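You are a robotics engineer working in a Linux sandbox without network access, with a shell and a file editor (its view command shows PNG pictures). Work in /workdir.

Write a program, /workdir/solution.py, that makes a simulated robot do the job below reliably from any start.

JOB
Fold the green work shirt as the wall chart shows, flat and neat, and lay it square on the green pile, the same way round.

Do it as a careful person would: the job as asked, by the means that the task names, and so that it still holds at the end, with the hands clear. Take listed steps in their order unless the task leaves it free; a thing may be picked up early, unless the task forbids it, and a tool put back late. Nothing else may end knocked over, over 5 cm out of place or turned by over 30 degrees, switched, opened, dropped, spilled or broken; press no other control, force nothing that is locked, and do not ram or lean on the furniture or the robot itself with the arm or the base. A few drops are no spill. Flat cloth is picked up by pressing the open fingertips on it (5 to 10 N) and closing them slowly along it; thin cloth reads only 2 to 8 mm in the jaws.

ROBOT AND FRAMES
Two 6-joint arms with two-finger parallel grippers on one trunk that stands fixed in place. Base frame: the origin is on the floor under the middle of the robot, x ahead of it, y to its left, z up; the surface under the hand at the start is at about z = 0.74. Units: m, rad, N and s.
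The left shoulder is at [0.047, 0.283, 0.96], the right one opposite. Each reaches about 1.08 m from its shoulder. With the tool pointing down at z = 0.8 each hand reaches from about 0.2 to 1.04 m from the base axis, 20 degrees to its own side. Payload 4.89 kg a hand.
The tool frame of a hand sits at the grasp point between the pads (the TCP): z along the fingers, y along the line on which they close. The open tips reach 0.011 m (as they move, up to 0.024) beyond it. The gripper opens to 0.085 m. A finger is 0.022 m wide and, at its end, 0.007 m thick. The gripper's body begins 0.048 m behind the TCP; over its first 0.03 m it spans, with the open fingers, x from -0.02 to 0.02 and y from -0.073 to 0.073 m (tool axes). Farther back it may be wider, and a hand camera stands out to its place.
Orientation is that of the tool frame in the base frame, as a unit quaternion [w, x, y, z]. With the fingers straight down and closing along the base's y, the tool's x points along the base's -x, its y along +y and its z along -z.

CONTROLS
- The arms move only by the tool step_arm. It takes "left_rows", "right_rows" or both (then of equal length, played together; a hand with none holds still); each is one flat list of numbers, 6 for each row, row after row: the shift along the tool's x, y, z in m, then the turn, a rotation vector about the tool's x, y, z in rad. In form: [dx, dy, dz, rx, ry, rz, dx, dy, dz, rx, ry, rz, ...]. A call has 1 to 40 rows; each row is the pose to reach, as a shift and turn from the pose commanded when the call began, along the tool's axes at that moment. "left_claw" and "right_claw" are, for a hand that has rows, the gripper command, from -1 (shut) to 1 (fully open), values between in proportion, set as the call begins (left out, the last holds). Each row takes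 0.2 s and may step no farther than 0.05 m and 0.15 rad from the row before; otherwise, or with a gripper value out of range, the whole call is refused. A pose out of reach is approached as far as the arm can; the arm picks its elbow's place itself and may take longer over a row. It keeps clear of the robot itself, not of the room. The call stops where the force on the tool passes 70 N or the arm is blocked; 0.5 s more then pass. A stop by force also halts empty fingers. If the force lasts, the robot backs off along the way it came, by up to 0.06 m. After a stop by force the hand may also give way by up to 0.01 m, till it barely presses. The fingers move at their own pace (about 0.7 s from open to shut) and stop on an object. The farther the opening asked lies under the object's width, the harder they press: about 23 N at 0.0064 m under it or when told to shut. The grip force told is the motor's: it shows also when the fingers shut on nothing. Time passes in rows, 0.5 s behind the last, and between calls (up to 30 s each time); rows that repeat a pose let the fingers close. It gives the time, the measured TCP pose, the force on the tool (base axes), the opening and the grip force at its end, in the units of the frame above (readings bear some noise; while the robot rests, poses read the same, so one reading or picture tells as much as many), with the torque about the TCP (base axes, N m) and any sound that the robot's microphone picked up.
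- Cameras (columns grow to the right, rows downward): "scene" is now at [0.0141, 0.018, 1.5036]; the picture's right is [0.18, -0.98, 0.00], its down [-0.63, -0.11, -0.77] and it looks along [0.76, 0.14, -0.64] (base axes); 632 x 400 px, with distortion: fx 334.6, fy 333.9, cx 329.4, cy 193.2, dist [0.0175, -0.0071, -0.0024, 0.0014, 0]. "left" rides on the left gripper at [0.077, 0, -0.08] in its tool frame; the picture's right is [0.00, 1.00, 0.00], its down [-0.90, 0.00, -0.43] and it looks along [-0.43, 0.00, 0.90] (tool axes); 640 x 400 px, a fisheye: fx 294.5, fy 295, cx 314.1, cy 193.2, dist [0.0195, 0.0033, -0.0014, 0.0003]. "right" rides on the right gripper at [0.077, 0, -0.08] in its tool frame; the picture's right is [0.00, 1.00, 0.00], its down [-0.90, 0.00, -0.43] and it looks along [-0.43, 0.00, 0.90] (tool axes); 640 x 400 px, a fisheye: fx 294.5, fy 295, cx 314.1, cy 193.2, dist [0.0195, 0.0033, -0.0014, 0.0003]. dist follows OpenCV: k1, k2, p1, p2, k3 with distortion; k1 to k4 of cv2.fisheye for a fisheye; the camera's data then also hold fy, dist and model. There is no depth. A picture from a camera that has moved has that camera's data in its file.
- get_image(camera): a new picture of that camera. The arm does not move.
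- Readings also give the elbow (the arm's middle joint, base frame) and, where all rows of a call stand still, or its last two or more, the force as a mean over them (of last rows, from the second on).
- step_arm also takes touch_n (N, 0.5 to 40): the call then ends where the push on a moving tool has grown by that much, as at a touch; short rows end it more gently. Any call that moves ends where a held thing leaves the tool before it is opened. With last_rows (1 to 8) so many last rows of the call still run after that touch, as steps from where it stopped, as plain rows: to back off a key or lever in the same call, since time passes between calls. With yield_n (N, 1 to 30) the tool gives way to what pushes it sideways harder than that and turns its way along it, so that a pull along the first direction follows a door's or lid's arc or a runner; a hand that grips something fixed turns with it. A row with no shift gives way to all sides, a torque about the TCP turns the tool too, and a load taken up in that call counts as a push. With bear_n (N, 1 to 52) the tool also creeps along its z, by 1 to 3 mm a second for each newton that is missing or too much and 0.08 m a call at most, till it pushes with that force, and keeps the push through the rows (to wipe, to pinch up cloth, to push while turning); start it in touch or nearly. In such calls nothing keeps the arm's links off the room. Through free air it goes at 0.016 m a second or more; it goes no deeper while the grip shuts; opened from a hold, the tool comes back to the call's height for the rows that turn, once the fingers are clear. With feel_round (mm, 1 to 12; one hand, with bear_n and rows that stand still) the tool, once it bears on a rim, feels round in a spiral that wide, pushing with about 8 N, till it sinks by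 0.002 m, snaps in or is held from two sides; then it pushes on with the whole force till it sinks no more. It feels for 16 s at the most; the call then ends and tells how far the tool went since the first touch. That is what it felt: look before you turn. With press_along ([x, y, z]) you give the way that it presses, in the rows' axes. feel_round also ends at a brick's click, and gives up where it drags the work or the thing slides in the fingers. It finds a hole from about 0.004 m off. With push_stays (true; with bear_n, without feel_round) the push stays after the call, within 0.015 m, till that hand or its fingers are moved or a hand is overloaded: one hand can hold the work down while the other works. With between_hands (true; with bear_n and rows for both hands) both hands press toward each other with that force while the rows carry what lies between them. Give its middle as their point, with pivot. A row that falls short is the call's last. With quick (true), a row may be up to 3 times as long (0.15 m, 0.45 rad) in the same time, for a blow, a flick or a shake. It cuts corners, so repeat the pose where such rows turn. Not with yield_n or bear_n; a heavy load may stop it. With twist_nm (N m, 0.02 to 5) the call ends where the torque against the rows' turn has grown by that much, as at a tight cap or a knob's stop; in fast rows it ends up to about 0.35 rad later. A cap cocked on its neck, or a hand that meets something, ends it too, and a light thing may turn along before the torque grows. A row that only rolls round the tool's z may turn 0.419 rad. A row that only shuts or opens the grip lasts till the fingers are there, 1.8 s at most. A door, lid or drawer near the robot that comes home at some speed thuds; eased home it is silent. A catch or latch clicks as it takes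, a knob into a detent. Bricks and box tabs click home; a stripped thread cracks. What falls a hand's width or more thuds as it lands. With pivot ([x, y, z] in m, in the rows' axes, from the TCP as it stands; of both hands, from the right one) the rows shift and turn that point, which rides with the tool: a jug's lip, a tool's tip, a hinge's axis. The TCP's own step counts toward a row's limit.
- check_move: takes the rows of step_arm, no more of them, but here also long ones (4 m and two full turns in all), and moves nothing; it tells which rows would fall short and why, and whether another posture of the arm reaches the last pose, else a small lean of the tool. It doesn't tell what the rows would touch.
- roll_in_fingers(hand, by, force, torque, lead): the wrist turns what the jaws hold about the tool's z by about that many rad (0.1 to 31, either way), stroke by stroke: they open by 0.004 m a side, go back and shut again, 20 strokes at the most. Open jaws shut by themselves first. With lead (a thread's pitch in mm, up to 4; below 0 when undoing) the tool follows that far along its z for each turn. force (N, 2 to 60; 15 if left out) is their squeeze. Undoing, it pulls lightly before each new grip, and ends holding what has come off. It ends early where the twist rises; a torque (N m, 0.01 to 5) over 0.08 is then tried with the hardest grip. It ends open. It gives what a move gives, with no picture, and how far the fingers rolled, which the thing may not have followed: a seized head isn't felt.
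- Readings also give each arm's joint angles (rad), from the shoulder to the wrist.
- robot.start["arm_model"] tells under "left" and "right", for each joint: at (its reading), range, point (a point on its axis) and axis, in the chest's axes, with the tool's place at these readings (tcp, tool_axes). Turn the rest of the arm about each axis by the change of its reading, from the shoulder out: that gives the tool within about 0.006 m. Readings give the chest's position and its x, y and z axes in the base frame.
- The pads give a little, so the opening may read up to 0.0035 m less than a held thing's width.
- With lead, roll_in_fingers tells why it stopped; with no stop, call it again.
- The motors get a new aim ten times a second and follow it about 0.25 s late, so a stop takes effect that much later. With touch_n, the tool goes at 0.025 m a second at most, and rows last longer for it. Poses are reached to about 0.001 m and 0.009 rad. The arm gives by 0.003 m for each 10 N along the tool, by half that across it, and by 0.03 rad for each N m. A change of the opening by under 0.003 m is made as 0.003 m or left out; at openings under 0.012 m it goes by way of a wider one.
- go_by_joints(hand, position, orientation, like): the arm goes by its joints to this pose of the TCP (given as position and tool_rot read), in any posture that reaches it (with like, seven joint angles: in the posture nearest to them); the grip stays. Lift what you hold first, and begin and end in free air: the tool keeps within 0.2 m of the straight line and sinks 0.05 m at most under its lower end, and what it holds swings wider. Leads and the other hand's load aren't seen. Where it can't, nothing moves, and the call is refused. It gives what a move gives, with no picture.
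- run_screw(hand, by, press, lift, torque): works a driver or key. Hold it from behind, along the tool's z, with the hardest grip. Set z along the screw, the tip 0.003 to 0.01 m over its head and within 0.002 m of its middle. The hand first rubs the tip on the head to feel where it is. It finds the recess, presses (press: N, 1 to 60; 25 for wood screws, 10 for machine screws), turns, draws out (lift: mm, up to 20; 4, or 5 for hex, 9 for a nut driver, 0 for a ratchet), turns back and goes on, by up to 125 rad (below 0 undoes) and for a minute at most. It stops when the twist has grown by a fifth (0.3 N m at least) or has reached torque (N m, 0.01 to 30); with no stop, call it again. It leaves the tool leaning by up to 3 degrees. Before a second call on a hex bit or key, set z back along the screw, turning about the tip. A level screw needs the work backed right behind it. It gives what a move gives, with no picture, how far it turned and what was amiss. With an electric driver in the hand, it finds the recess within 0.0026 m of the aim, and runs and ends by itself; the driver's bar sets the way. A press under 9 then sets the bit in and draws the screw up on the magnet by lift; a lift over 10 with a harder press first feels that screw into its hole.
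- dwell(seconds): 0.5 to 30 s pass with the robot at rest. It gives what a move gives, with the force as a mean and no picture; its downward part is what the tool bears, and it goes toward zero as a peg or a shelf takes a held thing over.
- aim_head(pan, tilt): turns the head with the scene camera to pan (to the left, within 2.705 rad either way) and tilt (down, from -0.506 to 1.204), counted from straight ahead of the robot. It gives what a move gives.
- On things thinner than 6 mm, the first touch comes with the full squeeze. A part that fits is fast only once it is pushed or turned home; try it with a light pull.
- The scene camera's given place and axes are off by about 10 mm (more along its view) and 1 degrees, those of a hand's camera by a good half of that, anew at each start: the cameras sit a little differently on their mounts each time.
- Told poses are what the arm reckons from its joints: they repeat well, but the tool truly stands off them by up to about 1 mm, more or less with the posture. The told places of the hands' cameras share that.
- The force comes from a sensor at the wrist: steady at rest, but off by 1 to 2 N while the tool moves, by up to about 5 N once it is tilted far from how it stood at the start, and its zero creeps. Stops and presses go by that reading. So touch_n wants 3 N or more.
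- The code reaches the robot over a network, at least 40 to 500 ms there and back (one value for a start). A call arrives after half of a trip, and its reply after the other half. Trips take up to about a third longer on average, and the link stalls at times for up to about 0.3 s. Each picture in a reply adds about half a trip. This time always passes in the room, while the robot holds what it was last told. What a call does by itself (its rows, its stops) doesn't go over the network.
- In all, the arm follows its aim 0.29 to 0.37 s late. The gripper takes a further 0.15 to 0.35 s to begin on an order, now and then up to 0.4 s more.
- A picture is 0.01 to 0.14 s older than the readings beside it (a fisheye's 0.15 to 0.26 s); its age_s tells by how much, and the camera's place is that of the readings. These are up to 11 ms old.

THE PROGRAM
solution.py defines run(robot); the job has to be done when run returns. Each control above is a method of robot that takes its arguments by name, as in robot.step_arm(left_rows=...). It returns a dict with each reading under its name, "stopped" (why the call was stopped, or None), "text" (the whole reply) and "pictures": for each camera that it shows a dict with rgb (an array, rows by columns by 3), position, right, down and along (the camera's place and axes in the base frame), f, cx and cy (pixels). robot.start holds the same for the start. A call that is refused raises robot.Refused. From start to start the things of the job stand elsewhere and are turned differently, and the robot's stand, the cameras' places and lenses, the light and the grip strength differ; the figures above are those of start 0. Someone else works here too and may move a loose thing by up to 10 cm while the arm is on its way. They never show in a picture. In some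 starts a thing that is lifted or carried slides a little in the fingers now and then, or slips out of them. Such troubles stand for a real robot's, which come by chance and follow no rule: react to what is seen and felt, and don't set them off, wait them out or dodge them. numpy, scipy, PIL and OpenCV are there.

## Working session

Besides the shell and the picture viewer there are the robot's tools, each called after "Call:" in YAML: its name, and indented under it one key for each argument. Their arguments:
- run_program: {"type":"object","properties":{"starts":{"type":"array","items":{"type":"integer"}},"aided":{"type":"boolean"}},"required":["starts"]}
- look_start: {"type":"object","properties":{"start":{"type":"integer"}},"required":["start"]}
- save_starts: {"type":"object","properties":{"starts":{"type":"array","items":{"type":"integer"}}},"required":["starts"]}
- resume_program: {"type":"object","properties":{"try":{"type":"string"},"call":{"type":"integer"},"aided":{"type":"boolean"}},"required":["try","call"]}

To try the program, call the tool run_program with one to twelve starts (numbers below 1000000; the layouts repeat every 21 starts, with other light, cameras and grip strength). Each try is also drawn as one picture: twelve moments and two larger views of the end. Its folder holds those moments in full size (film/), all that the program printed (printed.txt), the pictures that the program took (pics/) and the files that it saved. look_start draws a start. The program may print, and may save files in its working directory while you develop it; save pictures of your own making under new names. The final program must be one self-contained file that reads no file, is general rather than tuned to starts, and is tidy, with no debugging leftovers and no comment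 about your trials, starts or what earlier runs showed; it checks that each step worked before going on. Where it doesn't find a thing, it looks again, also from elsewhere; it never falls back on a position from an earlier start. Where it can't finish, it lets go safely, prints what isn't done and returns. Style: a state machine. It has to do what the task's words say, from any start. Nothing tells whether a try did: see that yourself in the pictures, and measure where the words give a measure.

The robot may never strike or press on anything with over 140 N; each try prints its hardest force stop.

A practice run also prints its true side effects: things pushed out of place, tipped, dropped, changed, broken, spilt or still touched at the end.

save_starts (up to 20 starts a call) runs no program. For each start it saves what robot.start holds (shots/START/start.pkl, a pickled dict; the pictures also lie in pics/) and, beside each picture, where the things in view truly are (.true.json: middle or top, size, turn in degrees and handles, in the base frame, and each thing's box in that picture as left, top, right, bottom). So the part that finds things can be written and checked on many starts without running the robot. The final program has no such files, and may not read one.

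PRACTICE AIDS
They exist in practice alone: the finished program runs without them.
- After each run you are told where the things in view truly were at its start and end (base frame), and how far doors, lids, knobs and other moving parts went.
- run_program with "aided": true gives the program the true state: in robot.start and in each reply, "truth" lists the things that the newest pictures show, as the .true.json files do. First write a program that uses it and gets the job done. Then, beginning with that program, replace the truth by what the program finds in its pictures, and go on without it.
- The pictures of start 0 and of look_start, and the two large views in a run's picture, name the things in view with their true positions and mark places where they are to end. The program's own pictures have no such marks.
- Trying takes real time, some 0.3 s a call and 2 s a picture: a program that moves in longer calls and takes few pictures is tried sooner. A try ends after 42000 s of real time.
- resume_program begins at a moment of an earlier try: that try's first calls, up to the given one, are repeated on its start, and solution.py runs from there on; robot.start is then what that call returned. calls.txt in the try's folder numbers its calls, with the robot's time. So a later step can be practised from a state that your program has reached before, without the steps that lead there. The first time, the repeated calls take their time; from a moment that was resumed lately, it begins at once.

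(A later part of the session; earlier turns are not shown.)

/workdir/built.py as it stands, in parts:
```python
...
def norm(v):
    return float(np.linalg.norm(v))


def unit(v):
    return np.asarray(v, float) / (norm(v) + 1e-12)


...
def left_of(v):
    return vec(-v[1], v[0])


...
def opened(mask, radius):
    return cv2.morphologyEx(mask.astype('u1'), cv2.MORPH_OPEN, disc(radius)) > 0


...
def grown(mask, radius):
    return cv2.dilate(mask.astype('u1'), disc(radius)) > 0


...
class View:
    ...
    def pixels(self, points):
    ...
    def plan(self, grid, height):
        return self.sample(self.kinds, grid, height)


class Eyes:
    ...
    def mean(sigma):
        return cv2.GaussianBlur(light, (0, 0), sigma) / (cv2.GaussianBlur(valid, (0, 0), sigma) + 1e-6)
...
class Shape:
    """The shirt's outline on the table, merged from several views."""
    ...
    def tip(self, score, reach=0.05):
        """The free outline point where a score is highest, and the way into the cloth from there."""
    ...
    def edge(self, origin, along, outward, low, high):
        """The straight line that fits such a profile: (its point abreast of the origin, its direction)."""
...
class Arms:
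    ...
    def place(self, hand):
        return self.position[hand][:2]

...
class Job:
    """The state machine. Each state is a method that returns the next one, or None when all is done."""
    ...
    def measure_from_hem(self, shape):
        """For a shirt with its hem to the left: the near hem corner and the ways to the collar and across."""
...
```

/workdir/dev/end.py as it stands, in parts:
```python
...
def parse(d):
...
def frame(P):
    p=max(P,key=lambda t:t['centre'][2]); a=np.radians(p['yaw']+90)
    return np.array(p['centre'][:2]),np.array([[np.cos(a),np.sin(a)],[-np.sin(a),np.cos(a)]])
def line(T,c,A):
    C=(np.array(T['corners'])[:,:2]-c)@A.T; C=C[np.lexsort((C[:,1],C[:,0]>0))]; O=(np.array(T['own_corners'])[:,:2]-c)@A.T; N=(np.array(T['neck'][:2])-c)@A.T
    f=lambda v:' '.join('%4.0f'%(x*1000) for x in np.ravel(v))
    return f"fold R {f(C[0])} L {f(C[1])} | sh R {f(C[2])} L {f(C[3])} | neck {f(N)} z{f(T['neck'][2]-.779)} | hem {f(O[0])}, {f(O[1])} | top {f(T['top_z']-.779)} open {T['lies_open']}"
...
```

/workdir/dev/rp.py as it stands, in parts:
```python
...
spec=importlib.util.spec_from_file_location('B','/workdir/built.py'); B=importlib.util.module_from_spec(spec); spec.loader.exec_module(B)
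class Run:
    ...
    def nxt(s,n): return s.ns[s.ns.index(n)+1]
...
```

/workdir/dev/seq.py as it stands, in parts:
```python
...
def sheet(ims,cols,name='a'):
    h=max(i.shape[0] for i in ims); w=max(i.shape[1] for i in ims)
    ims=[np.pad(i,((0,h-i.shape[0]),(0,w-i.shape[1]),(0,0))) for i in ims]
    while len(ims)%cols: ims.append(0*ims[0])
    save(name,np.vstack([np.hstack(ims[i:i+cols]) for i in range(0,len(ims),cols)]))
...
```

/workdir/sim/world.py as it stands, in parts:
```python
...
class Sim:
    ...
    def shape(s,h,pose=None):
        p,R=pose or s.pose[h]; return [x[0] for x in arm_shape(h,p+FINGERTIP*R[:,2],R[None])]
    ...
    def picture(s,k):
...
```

View /workdir/pics/a.png

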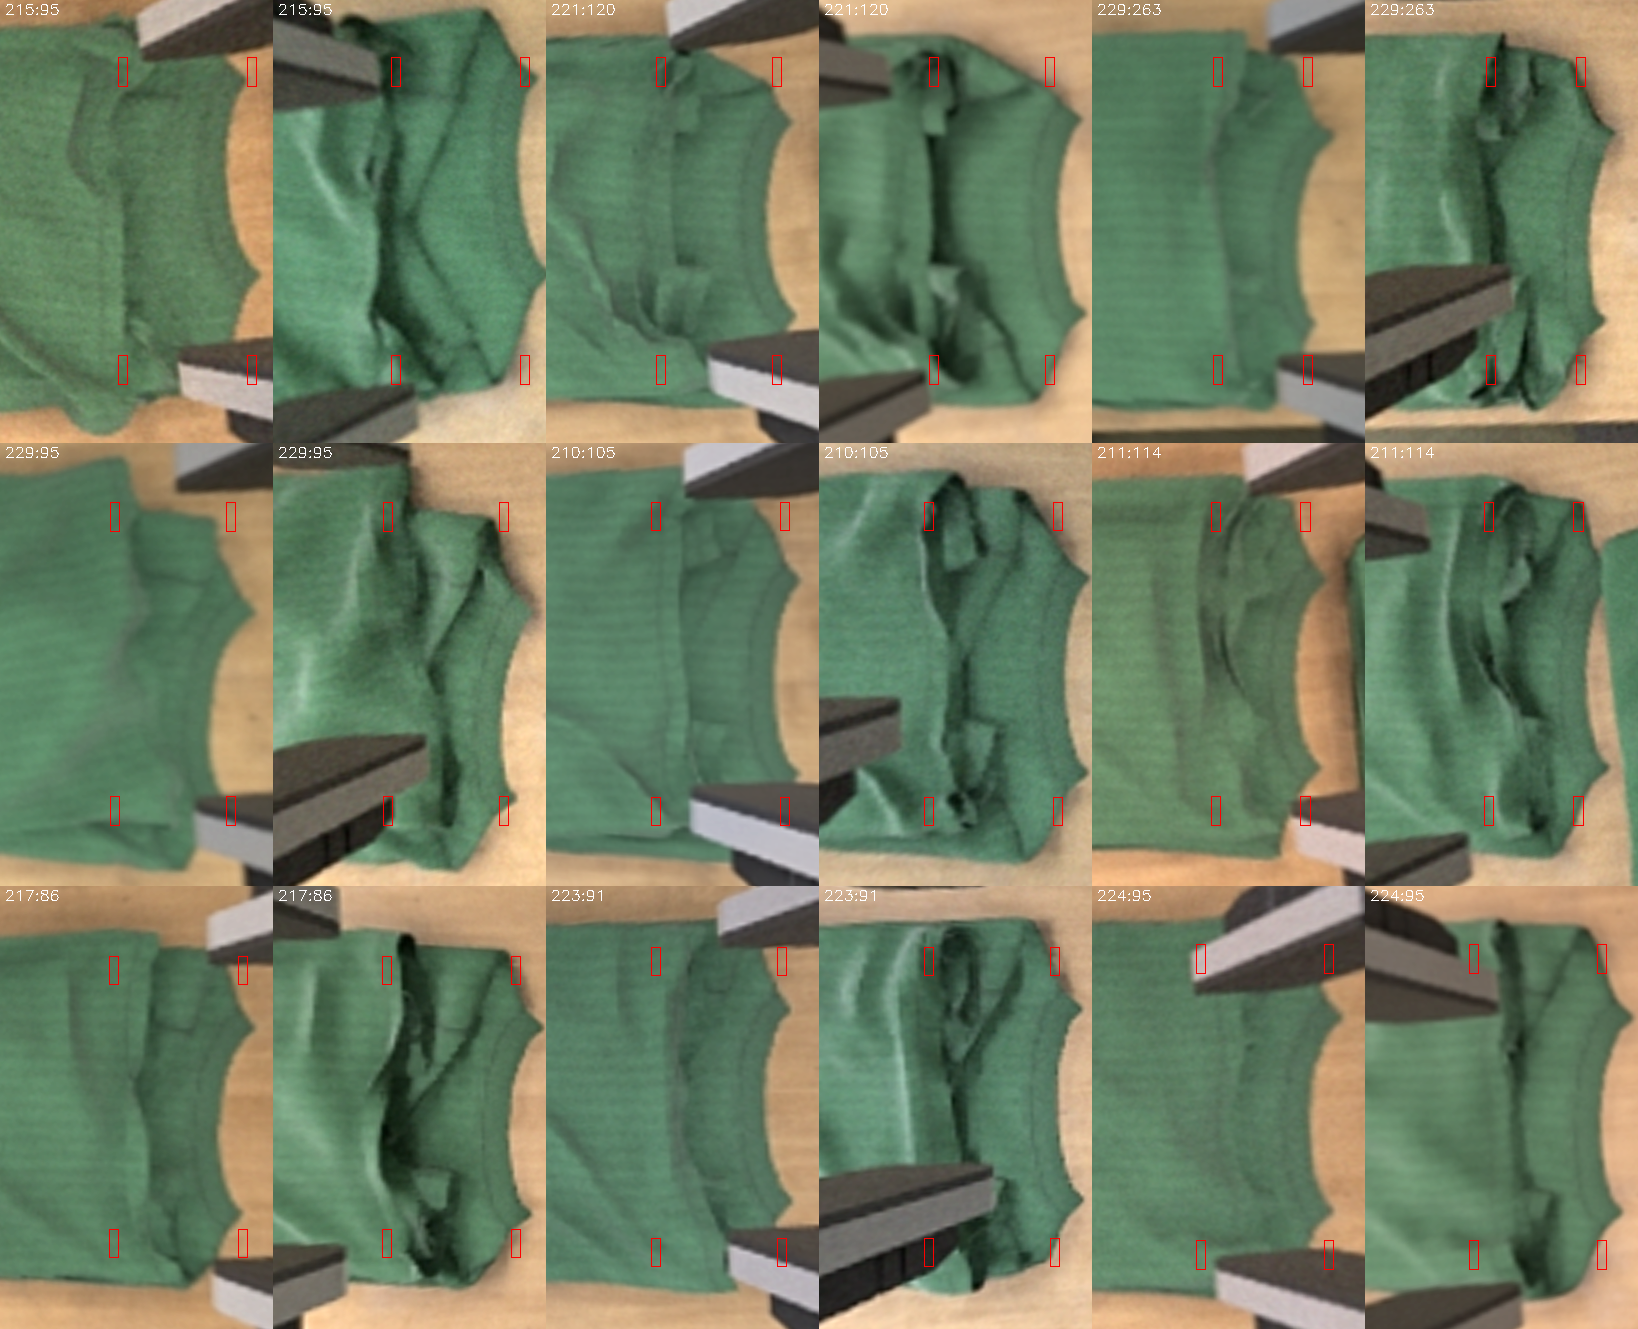

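```bash
cd /workdir/dev && cat > ln2.py <<'E'
from end import *
rows=[]
for pre in sys.argv[1:]:
  for d in sorted(glob.glob(f'/workdir/runs/{pre}*')):
    L=parse(d)
    I=[i for i,c in enumerate(L[:-1]) if L[i+1]['st']=='turn_over' and any(x.startswith('pinch') for x in c['X'])]
    if not I: continue
    c=L[I[-1]]; T=c['T']; g=eval([x for x in c['X'] if x.startswith('pinch')][0][6:])
    C=np.array(T['corners'])[:,:2]; my=C[:,1].mean(); F=C[C[:,1]>my]; F=F[F[:,0].argsort()]
    a=g['left'][1]; up=np.array([np.sin(a),-np.cos(a)]); up*=-np.sign(up[1]); f=F.mean(0)
    claw=eval(L[I[-1]+1]['arg'])['left_claw']; op=(claw+1)*.0425
    gm=(np.array(g['left'][0][:2])+g['right'][0][:2])/2; inner=(gm-f)@up-op/2
    O=np.array(T['own_corners'])[:2,:2]; N=np.array(T['neck'][:2])
    s='%-13s open %.3f inner %.3f | fold skew %4.0f neck %.3f hem %s'%(d[14:],op,inner,(F[1]-F[0])@up*1000,(N-f)@up,((O-f)@up).round(3))
    row=[op,inner,(F[1]-F[0])@up,(N-f)@up,*((O-f)@up)]
    for st in('draw_collar','look_over'):
        K=[k for k in L if k['st']==st and k['P'] and max(t['centre'][2] for t in k['P'])>.76]
        if not K: s+=' | -'; continue
        k=K[0]; ce,A=frame(k['P']); C=(np.array(k['T']['corners'])[:,:2]-ce)@A.T; C=C[np.lexsort((C[:,1],C[:,0]>0))]; O=(np.array(k['T']['own_corners'])[:2,:2]-ce)@A.T; N=(np.array(k['T']['neck'][:2])-ce)@A.T
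        f2=C[:2,0].mean(); s+=' | foldRL %4.0f %4.0f neck %3.0f len %.3f hem %s top %2.0f'%(C[0,0]*1e3,C[1,0]*1e3,N[0]*1e3,N[0]-f2,(O[:,0]-f2).round(3),(k['T']['top_z']-.779)*1e3)
    print(s)
E
python ln2.py 022 023; grep -m1 "folded green" ../runs/023_start149/log.txt; grep -m1 "green work" ../runs/023_start149/log.txt; tail -12 ../runs/023_start151/log.txt | cut -c1-600
```

```text
022_start105  open 0.085 inner 0.261 | fold skew    7 neck 0.342 hem [0.31  0.301] | - | foldRL -165 -153 neck 154 len 0.313 hem [0.311 0.286] top 35
022_start106  open 0.078 inner 0.267 | fold skew   -3 neck 0.343 hem [0.296 0.302] | - | foldRL -168 -146 neck 154 len 0.311 hem [0.272 0.283] top 40
022_start107  open 0.076 inner 0.263 | fold skew   10 neck 0.338 hem [0.314 0.297] | - | -
022_start110  open 0.085 inner 0.254 | fold skew   -5 neck 0.342 hem [0.294 0.267] | - | foldRL -182 -181 neck 156 len 0.338 hem [0.304 0.264] top 31
022_start111  open 0.085 inner 0.259 | fold skew    4 neck 0.351 hem [0.294 0.291] | - | foldRL -172 -175 neck 159 len 0.332 hem [0.299 0.285] top 32
022_start112  open 0.082 inner 0.262 | fold skew    3 neck 0.344 hem [0.31  0.315] | - | foldRL -172 -166 neck 148 len 0.317 hem [0.319 0.29 ] top 36
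022_start114  open 0.067 inner 0.268 | fold skew    4 neck 0.342 hem [0.295 0.282] | - | foldRL -171 -160 neck 160 len 0.326 hem [0.304 0.283] top 32
022_start116  open 0.073 inner 0.261 | fold skew    7 neck 0.334 hem [0.302 0.296] | - | foldRL -177 -180 neck 157 len 0.336 hem [0.306 0.302] top 36
022_start117  open 0.085 inner 0.255 | fold skew    4 neck 0.346 hem [0.299 0.297] | - | foldRL -158 -144 neck 150 len 0.301 hem [0.274 0.272] top 39
022_start118  open 0.084 inner 0.259 | fold skew    2 neck 0.340 hem [0.29  0.296] | - | foldRL -194 -148 neck 134 len 0.305 hem [0.307 0.26 ] top 38
022_start121  open 0.073 inner 0.271 | fold skew   -9 neck 0.350 hem [0.292 0.276] | - | foldRL -190 -163 neck 152 len 0.329 hem [0.281 0.272] top 39
022_start135  open 0.079 inner 0.261 | fold skew    7 neck 0.338 hem [0.293 0.306] | - | foldRL -182 -167 neck 148 len 0.323 hem [0.308 0.301] top 30
023_start148  open 0.068 inner 0.265 | fold skew   -3 neck 0.335 hem [0.315 0.295] | - | foldRL -171 -162 neck 163 len 0.329 hem [0.327 0.298] top 33
023_start149  open 0.081 inner 0.259 | fold skew   -4 neck 0.339 hem [0.306 0.297] | - | foldRL -196 -171 neck 153 len 0.337 hem [0.323 0.297] top 30
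023_start150  open 0.085 inner 0.260 | fold skew   -3 neck 0.350 hem [0.302 0.291] | - | foldRL -168 -171 neck 166 len 0.336 hem [0.301 0.28 ] top 35
023_start151  open 0.082 inner 0.264 | fold skew   -8 neck 0.346 hem [0.307 0.305] | - | foldRL -174 -160 neck 157 len 0.324 hem [0.293 0.287] top 33
023_start155  open 0.078 inner 0.268 | fold skew   -8 neck 0.349 hem [0.315 0.297] | - | foldRL -178 -166 neck 167 len 0.339 hem [0.316 0.286] top 33
023_start156  open 0.079 inner 0.266 | fold skew   -6 neck 0.341 hem [0.308 0.292] | - | foldRL -169 -175 neck 161 len 0.333 hem [0.313 0.301] top 33
023_start157  open 0.085 inner 0.266 | fold skew   -5 neck 0.358 hem [0.291 0.281] | - | foldRL -184 -182 neck 163 len 0.346 hem [0.268 0.282] top 36
023_start159  open 0.073 inner 0.268 | fold skew   -6 neck 0.339 hem [0.314 0.292] | - | foldRL -174 -168 neck 157 len 0.328 hem [0.316 0.281] top 33
023_start160  open 0.062 inner 0.264 | fold skew   14 neck 0.326 hem [0.295 0.293] | - | foldRL -167 -178 neck 143 len 0.315 hem [0.306 0.3  ] top 33
023_start162  open 0.080 inner 0.267 | fold skew  -11 neck 0.347 hem [0.309 0.29 ] | - | foldRL -182 -159 neck 158 len 0.328 hem [0.295 0.286] top 32
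023_start165  open 0.085 inner 0.257 | fold skew  -12 neck 0.349 hem [0.3   0.299] | - | foldRL -170 -164 neck 162 len 0.329 hem [0.294 0.293] top 32
023_start167  open 0.085 inner 0.255 | fold skew  -20 neck 0.343 hem [0.309 0.296] | - | foldRL -178 -157 neck 155 len 0.322 hem [0.306 0.287] top 32
     T {'name': 'folded green shirt', 'centre': [0.565, -0.752, 0.769], 'size': [0.286, 0.372, 0.02], 'yaw': -77.0, 'tilt': 0, 'foot_top_z': [0.76, 0.779]}
     T {'name': 'green work shirt', 'centre': [0.659, -0.344, 0.781], 'corners': [[0.53, -0.276, 0.752], [0.623, -0.453, 0.769], [0.797, -0.374, 0.742], [0.687, -0.228, 0.748]], 'top_z': 0.881, 'own_corners': [[0.534, -0.275, 0.742], [0.663, -0.326, 0.741], [0.56, -0.403, 0.743], [0.606, -0.254, 0.741]], 'lies_open': 0.13, 'neck': [0.795, -0.38, 0.749]}
#121 look_over step_arm rows=3 {'quick': True, 'right_claw': 1.0} t=211.0 wall=10282 stopped=None
     right [0.5588, -0.4383, 1.0931] F [-0.9, -0.4, 0.3] w 0.0849
     scan
#122 look_over get_image rows=0 {'camera': 'right'} t=None wall=10283 stopped=None
     T {'name': 'folded green shirt', 'centre': [0.567, -0.399, 0.769], 'size': [0.286, 0.372, 0.02], 'yaw': -100.0, 'tilt': 0, 'foot_top_z': [0.76, 0.779]}
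     T {'name': 'folded green shirt', 'centre': [0.582, -0.398, 0.749], 'size': [0.286, 0.372, 0.02], 'yaw': -102.0, 'tilt': 0, 'foot_top_z': [0.736, 0.762]}
#123 look_over step_arm rows=3 {'quick': True, 'right_claw': 1.0} t=212.5 wall=10286 stopped=None
     right [0.628, -0.3887, 1.0928] F [0.0, -0.7, 0.0] w 0.0849
     scan
#124 look_over get_image rows=0 {'camera': 'right'} t=None wall=10288 stopped=None
     T {'name': 'folded green shirt', 'centre': [0.567, -0.399, 0.769], 'size': [0.286, 0.372, 0.02], 'yaw': -100.0, 'tilt': 0, 'foot_top_z': [0.76, 0.779]}
     T {'name': 'folded green shirt', 'centre': [0.582, -0.398, 0.749], 'size': [0.286, 0.372, 0.02], 'yaw': -102.0, 'tilt': 0, 'foot_top_z': [0.736, 0.762]}
```

```bash
cd /workdir/dev && for v in 007 008 016 017; do echo "== $v"; grep -n -A22 "def turn_over" src_$v/s4_states.py | cut -c1-150; grep -n "^SH_\|^HEM_TO\|^TURN_\|SH_OVERLAP =" src_$v/s*.py | cut -c1-200; done; for r in 009 010 011 012 013 014 015 016; do echo $r $(ls -d ../runs/${r}_*); grep -h "bite\|SH_.*=" ../runs/${r}_*/solution.py | head -5 | cut -c1-160; done
```

```text
== 007
359:    def turn_over(self):
360-        """Lifted by its folded edge, the packet is laid on the pile chest up, collar first."""
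361-        arms, room = self.arms, self.room
362-        views = self.look({LEFT: self.shirt_at + [0.0, 0.12],
363-                           RIGHT: (self.shirt_at + [0.0, -0.25] + room.pile.middle) / 2}, QUARTER)
364-        self.find_pile_again(views)
365-        shape = Shape(views, room)
366-        corner = shape.tip(lambda points: points @ vec(-1.0, 1.0))[0]
367-        point, across = shape.edge(corner, vec(1.0, 0.0), vec(0.0, 1.0), 0.03, 0.25)
368-        up = -left_of(across)
369-        sides = [shape.profile(point, up, sign * across, 0.03, 0.2)[:, 1] for sign in (-1, 1)]
370-        expect(min(len(side) for side in sides) >= 5, 'the packet is not in sight')
371-        near, far = -np.median(sides[0]), np.median(sides[1])
372-        expect(abs(far - near - FOLDED_WIDTH) < 0.035, 'the packet is not of the right width')
373-        ends = {LEFT: point + across * near, RIGHT: point + across * far}
374-        twists, lean, opening, behind = {LEFT: -np.pi, RIGHT: 0.0}, 0.5, 0.055, 0.03
375-        if TURN_WAY == 'corner':
376-            grips = {hand: self.spot(ends[hand], unit(up + SIDE[hand] * across), 0.025, 0.01, near=-QUARTER) for hand in HANDS}
377-            twists[RIGHT] = -2 * np.pi
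378-        elif TURN_WAY == 'lean':
379-            grips = {hand: self.spot(ends[hand] + SIDE[hand] * 0.026 * across, up, 0.016, 0.01, near=-QUARTER, lean=0.6) for hand in HANDS}
380-            twists, lean, opening = dict.fromkeys(HANDS, -1.5 * np.pi), 1.1, 0.045
381-        else:
== 008
408:    def turn_over(self):
409-        """Lifted by its folded edge, the packet is laid on the pile chest up, collar first."""
410-        arms, pile, packet = self.arms, self.room.pile, self.packet
411-        grips, hold = self.folded_edge(TURN_INSET)
412-        hold.width += TURN_SLACK
413-        start, angle = packet.at(-packet.length / 2, 0.0), packet.angle + 3 * QUARTER
414-        down = hold.lay(pile.at(TURN_BEHIND - pile.length / 2, 0.0), -pile.along, FOLDED_LENGTH - 0.02, pile.angle + QUARTER,
415-                        pile.gear.height, lean=0.5, drag=TURN_DRAG, height=0.026)
416-        over = start + 0.2 * packet.along
417-        lift = [hold.at(start + 0.04 * packet.along, 0.12, angle), hold.at(over, 0.44, angle),
418-                hold.at((over + pile.at(0.18, 0.0)) / 2, 0.45, (angle + pile.angle + QUARTER) / 2), down[0]]
419-        arms.pinch(grips, [lift[1], down[0], down[-1]])
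420-        arms.move(lift, 0.3, rest=2)
421-        arms.move(down[1:], 0.2)
422-        arms.strokes = dict.fromkeys(HANDS, np.r_[-0.06 * pile.along, -0.003])
423-        return self.check
424-
425-    def look_at_pile(self):
426-        middle = self.room.pile.middle
427-        return self.look({LEFT: middle + [-0.05, 0.3], RIGHT: middle})
428-
429-    def check(self):
430-        """The print must lie flat and in the middle on top of the pile, and no cloth may hang out."""
src_008/s4_states.py:594:TURN_INSET, TURN_SLACK, TURN_BEHIND, TURN_DRAG = 0.055, 0.0, 0.03, 0.005
== 016
421:    def turn_over(self):
422-        """Lifted by shoulders and hem together, the packet is laid on the pile chest up, its fold first."""
423-        arms, pile, packet = self.arms, self.room.pile, self.packet
424-        grips = {hand: Aim(above(point - SH_GRIP[1] * packet.along, 0.005), packet.angle + QUARTER, -SH_TILT * packet.along, True)
425-                 for hand, point in self.shoulders.items()}
426-        line = grips[LEFT].position[:2] - grips[RIGHT].position[:2]
427-        hold, angle = Hold(self.room, norm(line) + TURN_SLACK, -np.pi, -np.pi), packet.angle + 3 * QUARTER
428-        start = grips[RIGHT].position[:2] + line / 2
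429-        down = [hold.at(pile.at(TURN_END - back, 0.0), pile.gear.height + height, pile.angle + QUARTER, -lean * pile.along)
430-                for back, height, lean in TURN_PATH]
431-        over = start - 0.26 * packet.along
432-        lift = [hold.at(start - 0.03 * packet.along, 0.12, angle), hold.at(over, 0.39, angle),
433-                hold.at((over + pile.at(-0.18, 0.0)) / 2, 0.4, (angle + pile.angle + QUARTER) / 2), down[0]]
434-        arms.pinch(grips, [lift[1], down[0], down[-1]], SH_GRIP[2])
435-        arms.move(lift, 0.3, rest=2)
436-        arms.move(down[1:], 0.2)
437-        arms.strokes = dict.fromkeys(HANDS, np.r_[TURN_STROKE[0] * pile.along, TURN_STROKE[1:]])
438-        return self.smooth_chest
439-
440-    def smooth_chest(self):
441-        """The open fingers press the corners of the fold flat and wipe them outward."""
442-        arms, pile = self.arms, self.room.pile
443-        stops = [{hand: Aim(above(pile.at(WIPE[0], WIPE[1] * SIDE[hand]), pile.gear.height + height), pile.angle, level=True)
src_016/s4_states.py:620:SH_GRIP, SH_TILT, WIPE = (0.028, 0.027, 0.062), 0.1, (-0.1, 0.1, -0.05, 0.055)
src_016/s4_states.py:621:TURN_PATH = ((0.385, 0.345, 0.0), (0.275, 0.28, 0.0), (0.183, 0.22, 0.1), (0.097, 0.15, 0.3), (0.035, 0.08, 0.55), (0.0, 0.036, 0.7))
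src_016/s4_states.py:622:TURN_SLACK, TURN_END, TURN_STROKE = 0.01, 0.118, (0.07, -0.012, 0.0)
== 017
417:    def turn_over(self):
418-        """Lifted by shoulders and hem together, the packet is laid on the pile chest up, its fold first."""
419-        arms, pile, packet = self.arms, self.room.pile, self.packet
420-        fold_to_shoulders = np.mean([packet.local(point)[0] for point in self.shoulders.values()]) + packet.length / 2
421-        bite = np.clip(2 * fold_to_shoulders - HEM_TO_SHOULDER + SH_OVERLAP, 0.054, 0.072)
422-        grips = {hand: Aim(above(point - (bite - SH_FRONT) / 2 * packet.along, 0.005), packet.angle + QUARTER,
423-                           -0.1 * packet.along, level=True) for hand, point in self.shoulders.items()}
424-        line = grips[LEFT].position[:2] - grips[RIGHT].position[:2]
425-        hold, angle = Hold(self.room, norm(line) + TURN_SLACK, -np.pi, -np.pi), packet.angle + 3 * QUARTER
426-        start = grips[RIGHT].position[:2] + line / 2
427-        down = [hold.at(pile.at(TURN_END - back, 0.0), pile.gear.height + height, pile.angle + QUARTER, -lean * pile.along)
428-                for back, height, lean in TURN_PATH]
429-        over = start - 0.26 * packet.along
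430-        lift = [hold.at(start - 0.03 * packet.along, 0.12, angle), hold.at(over, 0.39, angle),
431-                hold.at((over + pile.at(-0.18, 0.0)) / 2, 0.4, (angle + pile.angle + QUARTER) / 2), down[0]]
432-        arms.pinch(grips, [lift[1], down[0], down[-1]], bite + SH_FRONT)
433-        arms.move(lift, 0.3, rest=2)
434-        arms.move(down[1:], 0.2)
435-        arms.plan_stroke(*((np.r_[on * pile.along, -down], lean) for on, down, lean in TURN_STROKE))
436-        return self.smooth_chest
437-
438-    def smooth_chest(self):
439-        """The fold is springy where the sides lie doubled, so it is patted flat there."""
src_017/s4_states.py:618:SH_INSET, SH_OVERLAP, SH_FRONT, HEM_TO_SHOULDER = 0.028, 0.024, 0.002, 0.664
src_017/s4_states.py:619:TURN_PATH = ((0.345, 0.326, 0.0), (0.275, 0.28, 0.0), (0.183, 0.22, 0.1), (0.097, 0.15, 0.3), (0.035, 0.08, 0.55), (0.0, 0.036, 0.7))
src_017/s4_states.py:620:TURN_SLACK, TURN_END, TURN_STROKE = 0.005, 0.116, ((0.07, 0.012, 0.0),)
009 ../runs/009_start17
SH_GRIP, SH_TILT = (0.03, 0.02, 0.05), 0.15
010 ../runs/010_start17
SH_GRIP, SH_TILT = (0.03, 0.02, 0.05), 0.15
011 ../runs/011_start17
SH_GRIP, SH_TILT = (0.03, 0.025, 0.062), 0.13
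012 ../runs/012_start17
SH_GRIP, SH_TILT = (0.028, 0.021, 0.052), 0.13
013 ../runs/013_start17
BRUSH, BRUSH_LEAN = ((0.055, 0.05), (0.065, 0.009), (0.13, 0.007), (0.19, 0.007), (0.2, 0.03)), 0.0
SH_GRIP, SH_TILT = (0.028, 0.021, 0.052), 0.13
014 ../runs/014_start17
SH_GRIP, SH_TILT, WIPE = (0.028, 0.025, 0.06), 0.13, (0.085, 0.11, 0.03)
015 ../runs/015_start17
SH_GRIP, SH_TILT, WIPE = (0.028, 0.033, 0.075), 0.1, (-0.1, 0.1, -0.05, 0.055)
016 ../runs/016_start17
SH_GRIP, SH_TILT, WIPE = (0.028, 0.027, 0.062), 0.1, (-0.1, 0.1, -0.05, 0.055)
```

```bash
cd /workdir/dev && cat > rp2.py <<'E'
from rp import *
from end import parse
def last_look(run):
    L=parse('/workdir/runs/'+run); gi=[c for c in L if c['what']=='get_image']
    I=[i for i,c in enumerate(L[:-1]) if L[i+1]['st']=='turn_over' and any(x.startswith('pinch') for x in c['X'])]
    if not I: return None
    k=[j for j,c in enumerate(gi) if c['n']<=L[I[0]]['n'] and 'left' in c['arg']][-1]
    P=sorted(f for f in glob.glob(f'/workdir/runs/{run}/pics/*.png') if not f.split('/')[-1].startswith('000'))
    return f"{run}:{int(P[k].split('/')[-1][:3])}"
if __name__=='__main__':
    S=[last_look(d.split('/')[-1]) for b in('021','022','023') for d in sorted(glob.glob(f'/workdir/runs/{b}_*'))]
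    S=[s for s in S if s]+'215:95 221:120 229:263 229:95 210:105 211:114 217:86 223:91 224:95 219:108 226:97 227:91'.split()
    open('specs.txt','w').write(' '.join(S)); print(S)
E
python rp2.py && time python rp.py 8 $(tr ' ' '\n' < specs.txt | grep '^02[23]' | head -24 | tail -16)
```

```text
Traceback (most recent call last):
  File "/workdir/dev/rp2.py", line 11, in <module>
    S=[last_look(d.split('/')[-1]) for b in('021','022','023') for d in sorted(glob.glob(f'/workdir/runs/{b}_*'))]
       ~~~~~~~~~^^^^^^^^^^^^^^^^^^
  File "/workdir/dev/rp2.py", line 9, in last_look
    return f"{run}:{int(P[k].split('/')[-1][:3])}"
                        ~^^^
IndexError: list index out of range
```

```bash
cd /workdir/dev && python - <<'E'
import re
s=open('rp2.py').read()
s=s.replace("""    k=[j for j,c in enumerate(gi) if c['n']<=L[I[0]]['n'] and 'left' in c['arg']][-1]
    P=sorted(f for f in glob.glob(f'/workdir/runs/{run}/pics/*.png') if not f.split('/')[-1].startswith('000'))
""","""    k=len([c for c in gi if c['n']<=L[I[0]]['n'] and 'left' in c['arg']])
    P=sorted(f for f in glob.glob(f'/workdir/runs/{run}/pics/*_left.png'))
    if k>=len(P): return None
""")
open('rp2.py','w').write(s)
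E
python rp2.py && time python rp.py 8 $(tr ' ' '\n' < specs.txt | grep '^02[23]' | tail -16)
```

```text
['023_start148:115', '023_start149:101', '023_start150:113', '023_start151:88', '023_start155:102', '023_start156:114', '023_start157:99', '023_start159:103', '023_start160:89', '023_start162:115', '023_start165:91', '023_start167:102', '215:95', '221:120', '229:263', '229:95', '210:105', '211:114', '217:86', '223:91', '224:95', '219:108', '226:97', '227:91']
023_start150:113 rims [0.361 0.355] widths [0.281 0.301] bite 0.090 inner finger 0.268
023_start151:88 rims [0.348 0.356] widths [0.282 0.289] bite 0.080 inner finger 0.272
023_start148:115 rims [0.344 0.346] widths [0.285 0.29 ] bite 0.066 inner finger 0.279
023_start149:101 rims [0.35  0.353] widths [0.282 0.29 ] bite 0.079 inner finger 0.272
023_start155:102 rims [0.349 0.351] widths [0.283 0.289] bite 0.076 inner finger 0.274
023_start156:114 rims [0.354 0.347] widths [0.279 0.29 ] bite 0.077 inner finger 0.273
023_start157:99 rims [0.372 0.369] widths [0.281 0.288] bite 0.090 inner finger 0.280
023_start159:103 rims [0.347 0.347] widths [0.28 0.29] bite 0.071 inner finger 0.277
023_start160:89 rims [0.329 0.337] widths [0.283 0.313] bite 0.060 inner finger 0.273
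023_start162:115 rims [0.35  0.352] widths [0.29  0.301] bite 0.078 inner finger 0.273
023_start165:91 rims [0.358 0.356] widths [0.288 0.295] bite 0.090 inner finger 0.267
023_start167:102 rims [0.361 0.354] widths [0.277 0.293] bite 0.090 inner finger 0.268
real	0m12.531s
user	0m20.541s
sys	0m3.432s
```

View /workdir/pics/a.png

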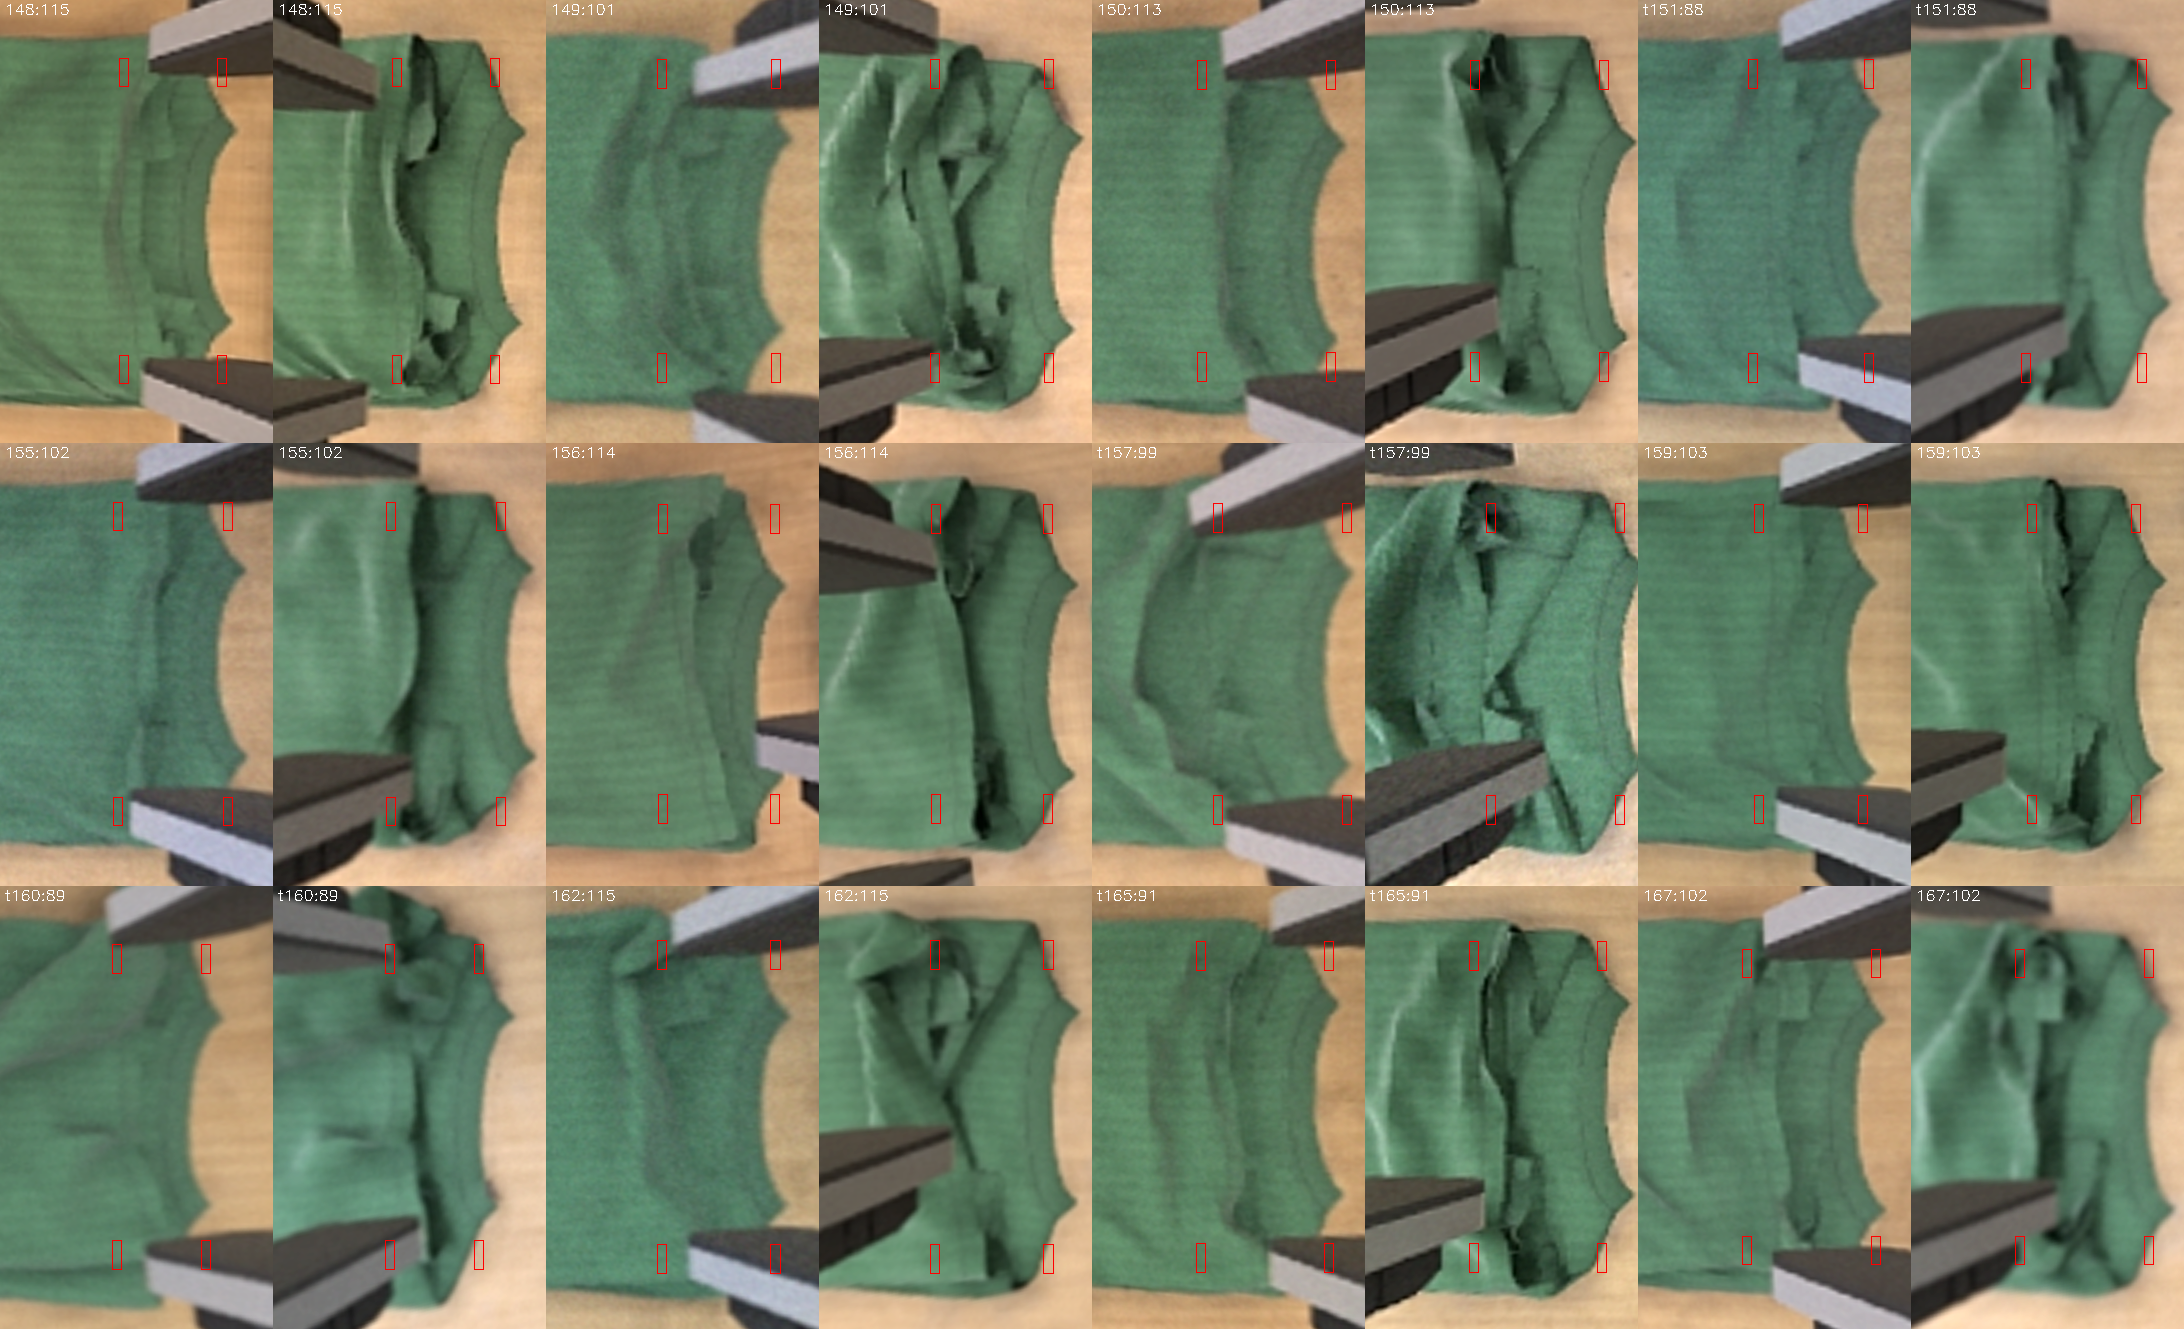

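```bash
cd /workdir/dev; grep -h "empty\|did not catch" ../runs/01[7-9]*/printed.txt ../runs/02[0-3]*/printed.txt | sort | uniq -c; cat > rp3.py <<'E'
from rp import *
vec=B.vec
def merged(v,box,h=.008,res=.0014):
    X,Y=np.meshgrid(np.arange(box[1],box[0],-res),np.arange(box[3],box[2],-res),indexing='ij'); g=np.dstack([X,Y]).astype('f4'); acc=0;W=0
    for view in v:
        u,w=view.pixels(np.dstack([g,np.full(g.shape[:2],B.TABLE+h,'f4')])); im=cv2.remap(view.picture['rgb'],u,w,cv2.INTER_CUBIC).astype('f4')*(190/np.exp(view.wood[2]))
        k=view.plan(g,h); bad=B.grown(B.opened((k==B.UNSEEN)|(k==B.THING),3),8); wt=np.exp(-np.linalg.norm(g-view.place[:2],axis=2)/.03)*np.where(bad,1e-9,1)+1e-30
        acc=acc+im*wt[...,None].astype('f8'); W=W+wt.astype('f8')
    im=np.ascontiguousarray(np.clip(acc/W[...,None],0,255).astype('u1'))
    return im,lambda p:(int((box[3]-p[1])/res),int((box[1]-p[0])/res))
def job(spec):
    run,ns=spec.split(':'); n,m=map(int,ns.split(',')); R=Run(run); v=[R.view(n),R.view(R.nxt(n))]; sh=B.Shape(v,R.room)
    origin,up,across=B.Job.measure_from_hem(None,sh); u2=sh.edge(origin,up,across,.03,.5)[1]; up=B.unit(up+u2); across=B.left_of(up)
    cs=[sh.tip(lambda p:p@(sg*across-up))[0]-sg*B.SIDE_INSET*across+.0225*up for sg in(-1,1)]
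    box=(origin[0]-.08,origin[0]+.35,origin[1]-.72,origin[1]+.12)
    im,p=merged(v,box)
    for c in cs: cv2.circle(im,p(c),3,(255,0,0),-1); cv2.line(im,p(c),p(c+.63*up),(255,0,0),1)
    v2=[R.view(m),R.view(R.nxt(m))]; im2,p=merged(v2,box,.012)
    for c in cs: cv2.line(im2,p(c-.1*up),p(c+.63*up),(255,0,0),1)
    cv2.putText(im,spec[-11:],(4,14),0,.5,(255,255,255),1)
    return [im,im2[:,:380]]
if __name__=='__main__':
    from multiprocessing import Pool
    sheet([np.hstack(x) for x in Pool(2).map(job,sys.argv[2:])],int(sys.argv[1]))
E
python rp3.py 2 215:76,86 229:75,86 221:82,93 216:135,146 229:236,246 224:76,87 210:77,87 217:75,86 && echo ok
```

```text
ok
```

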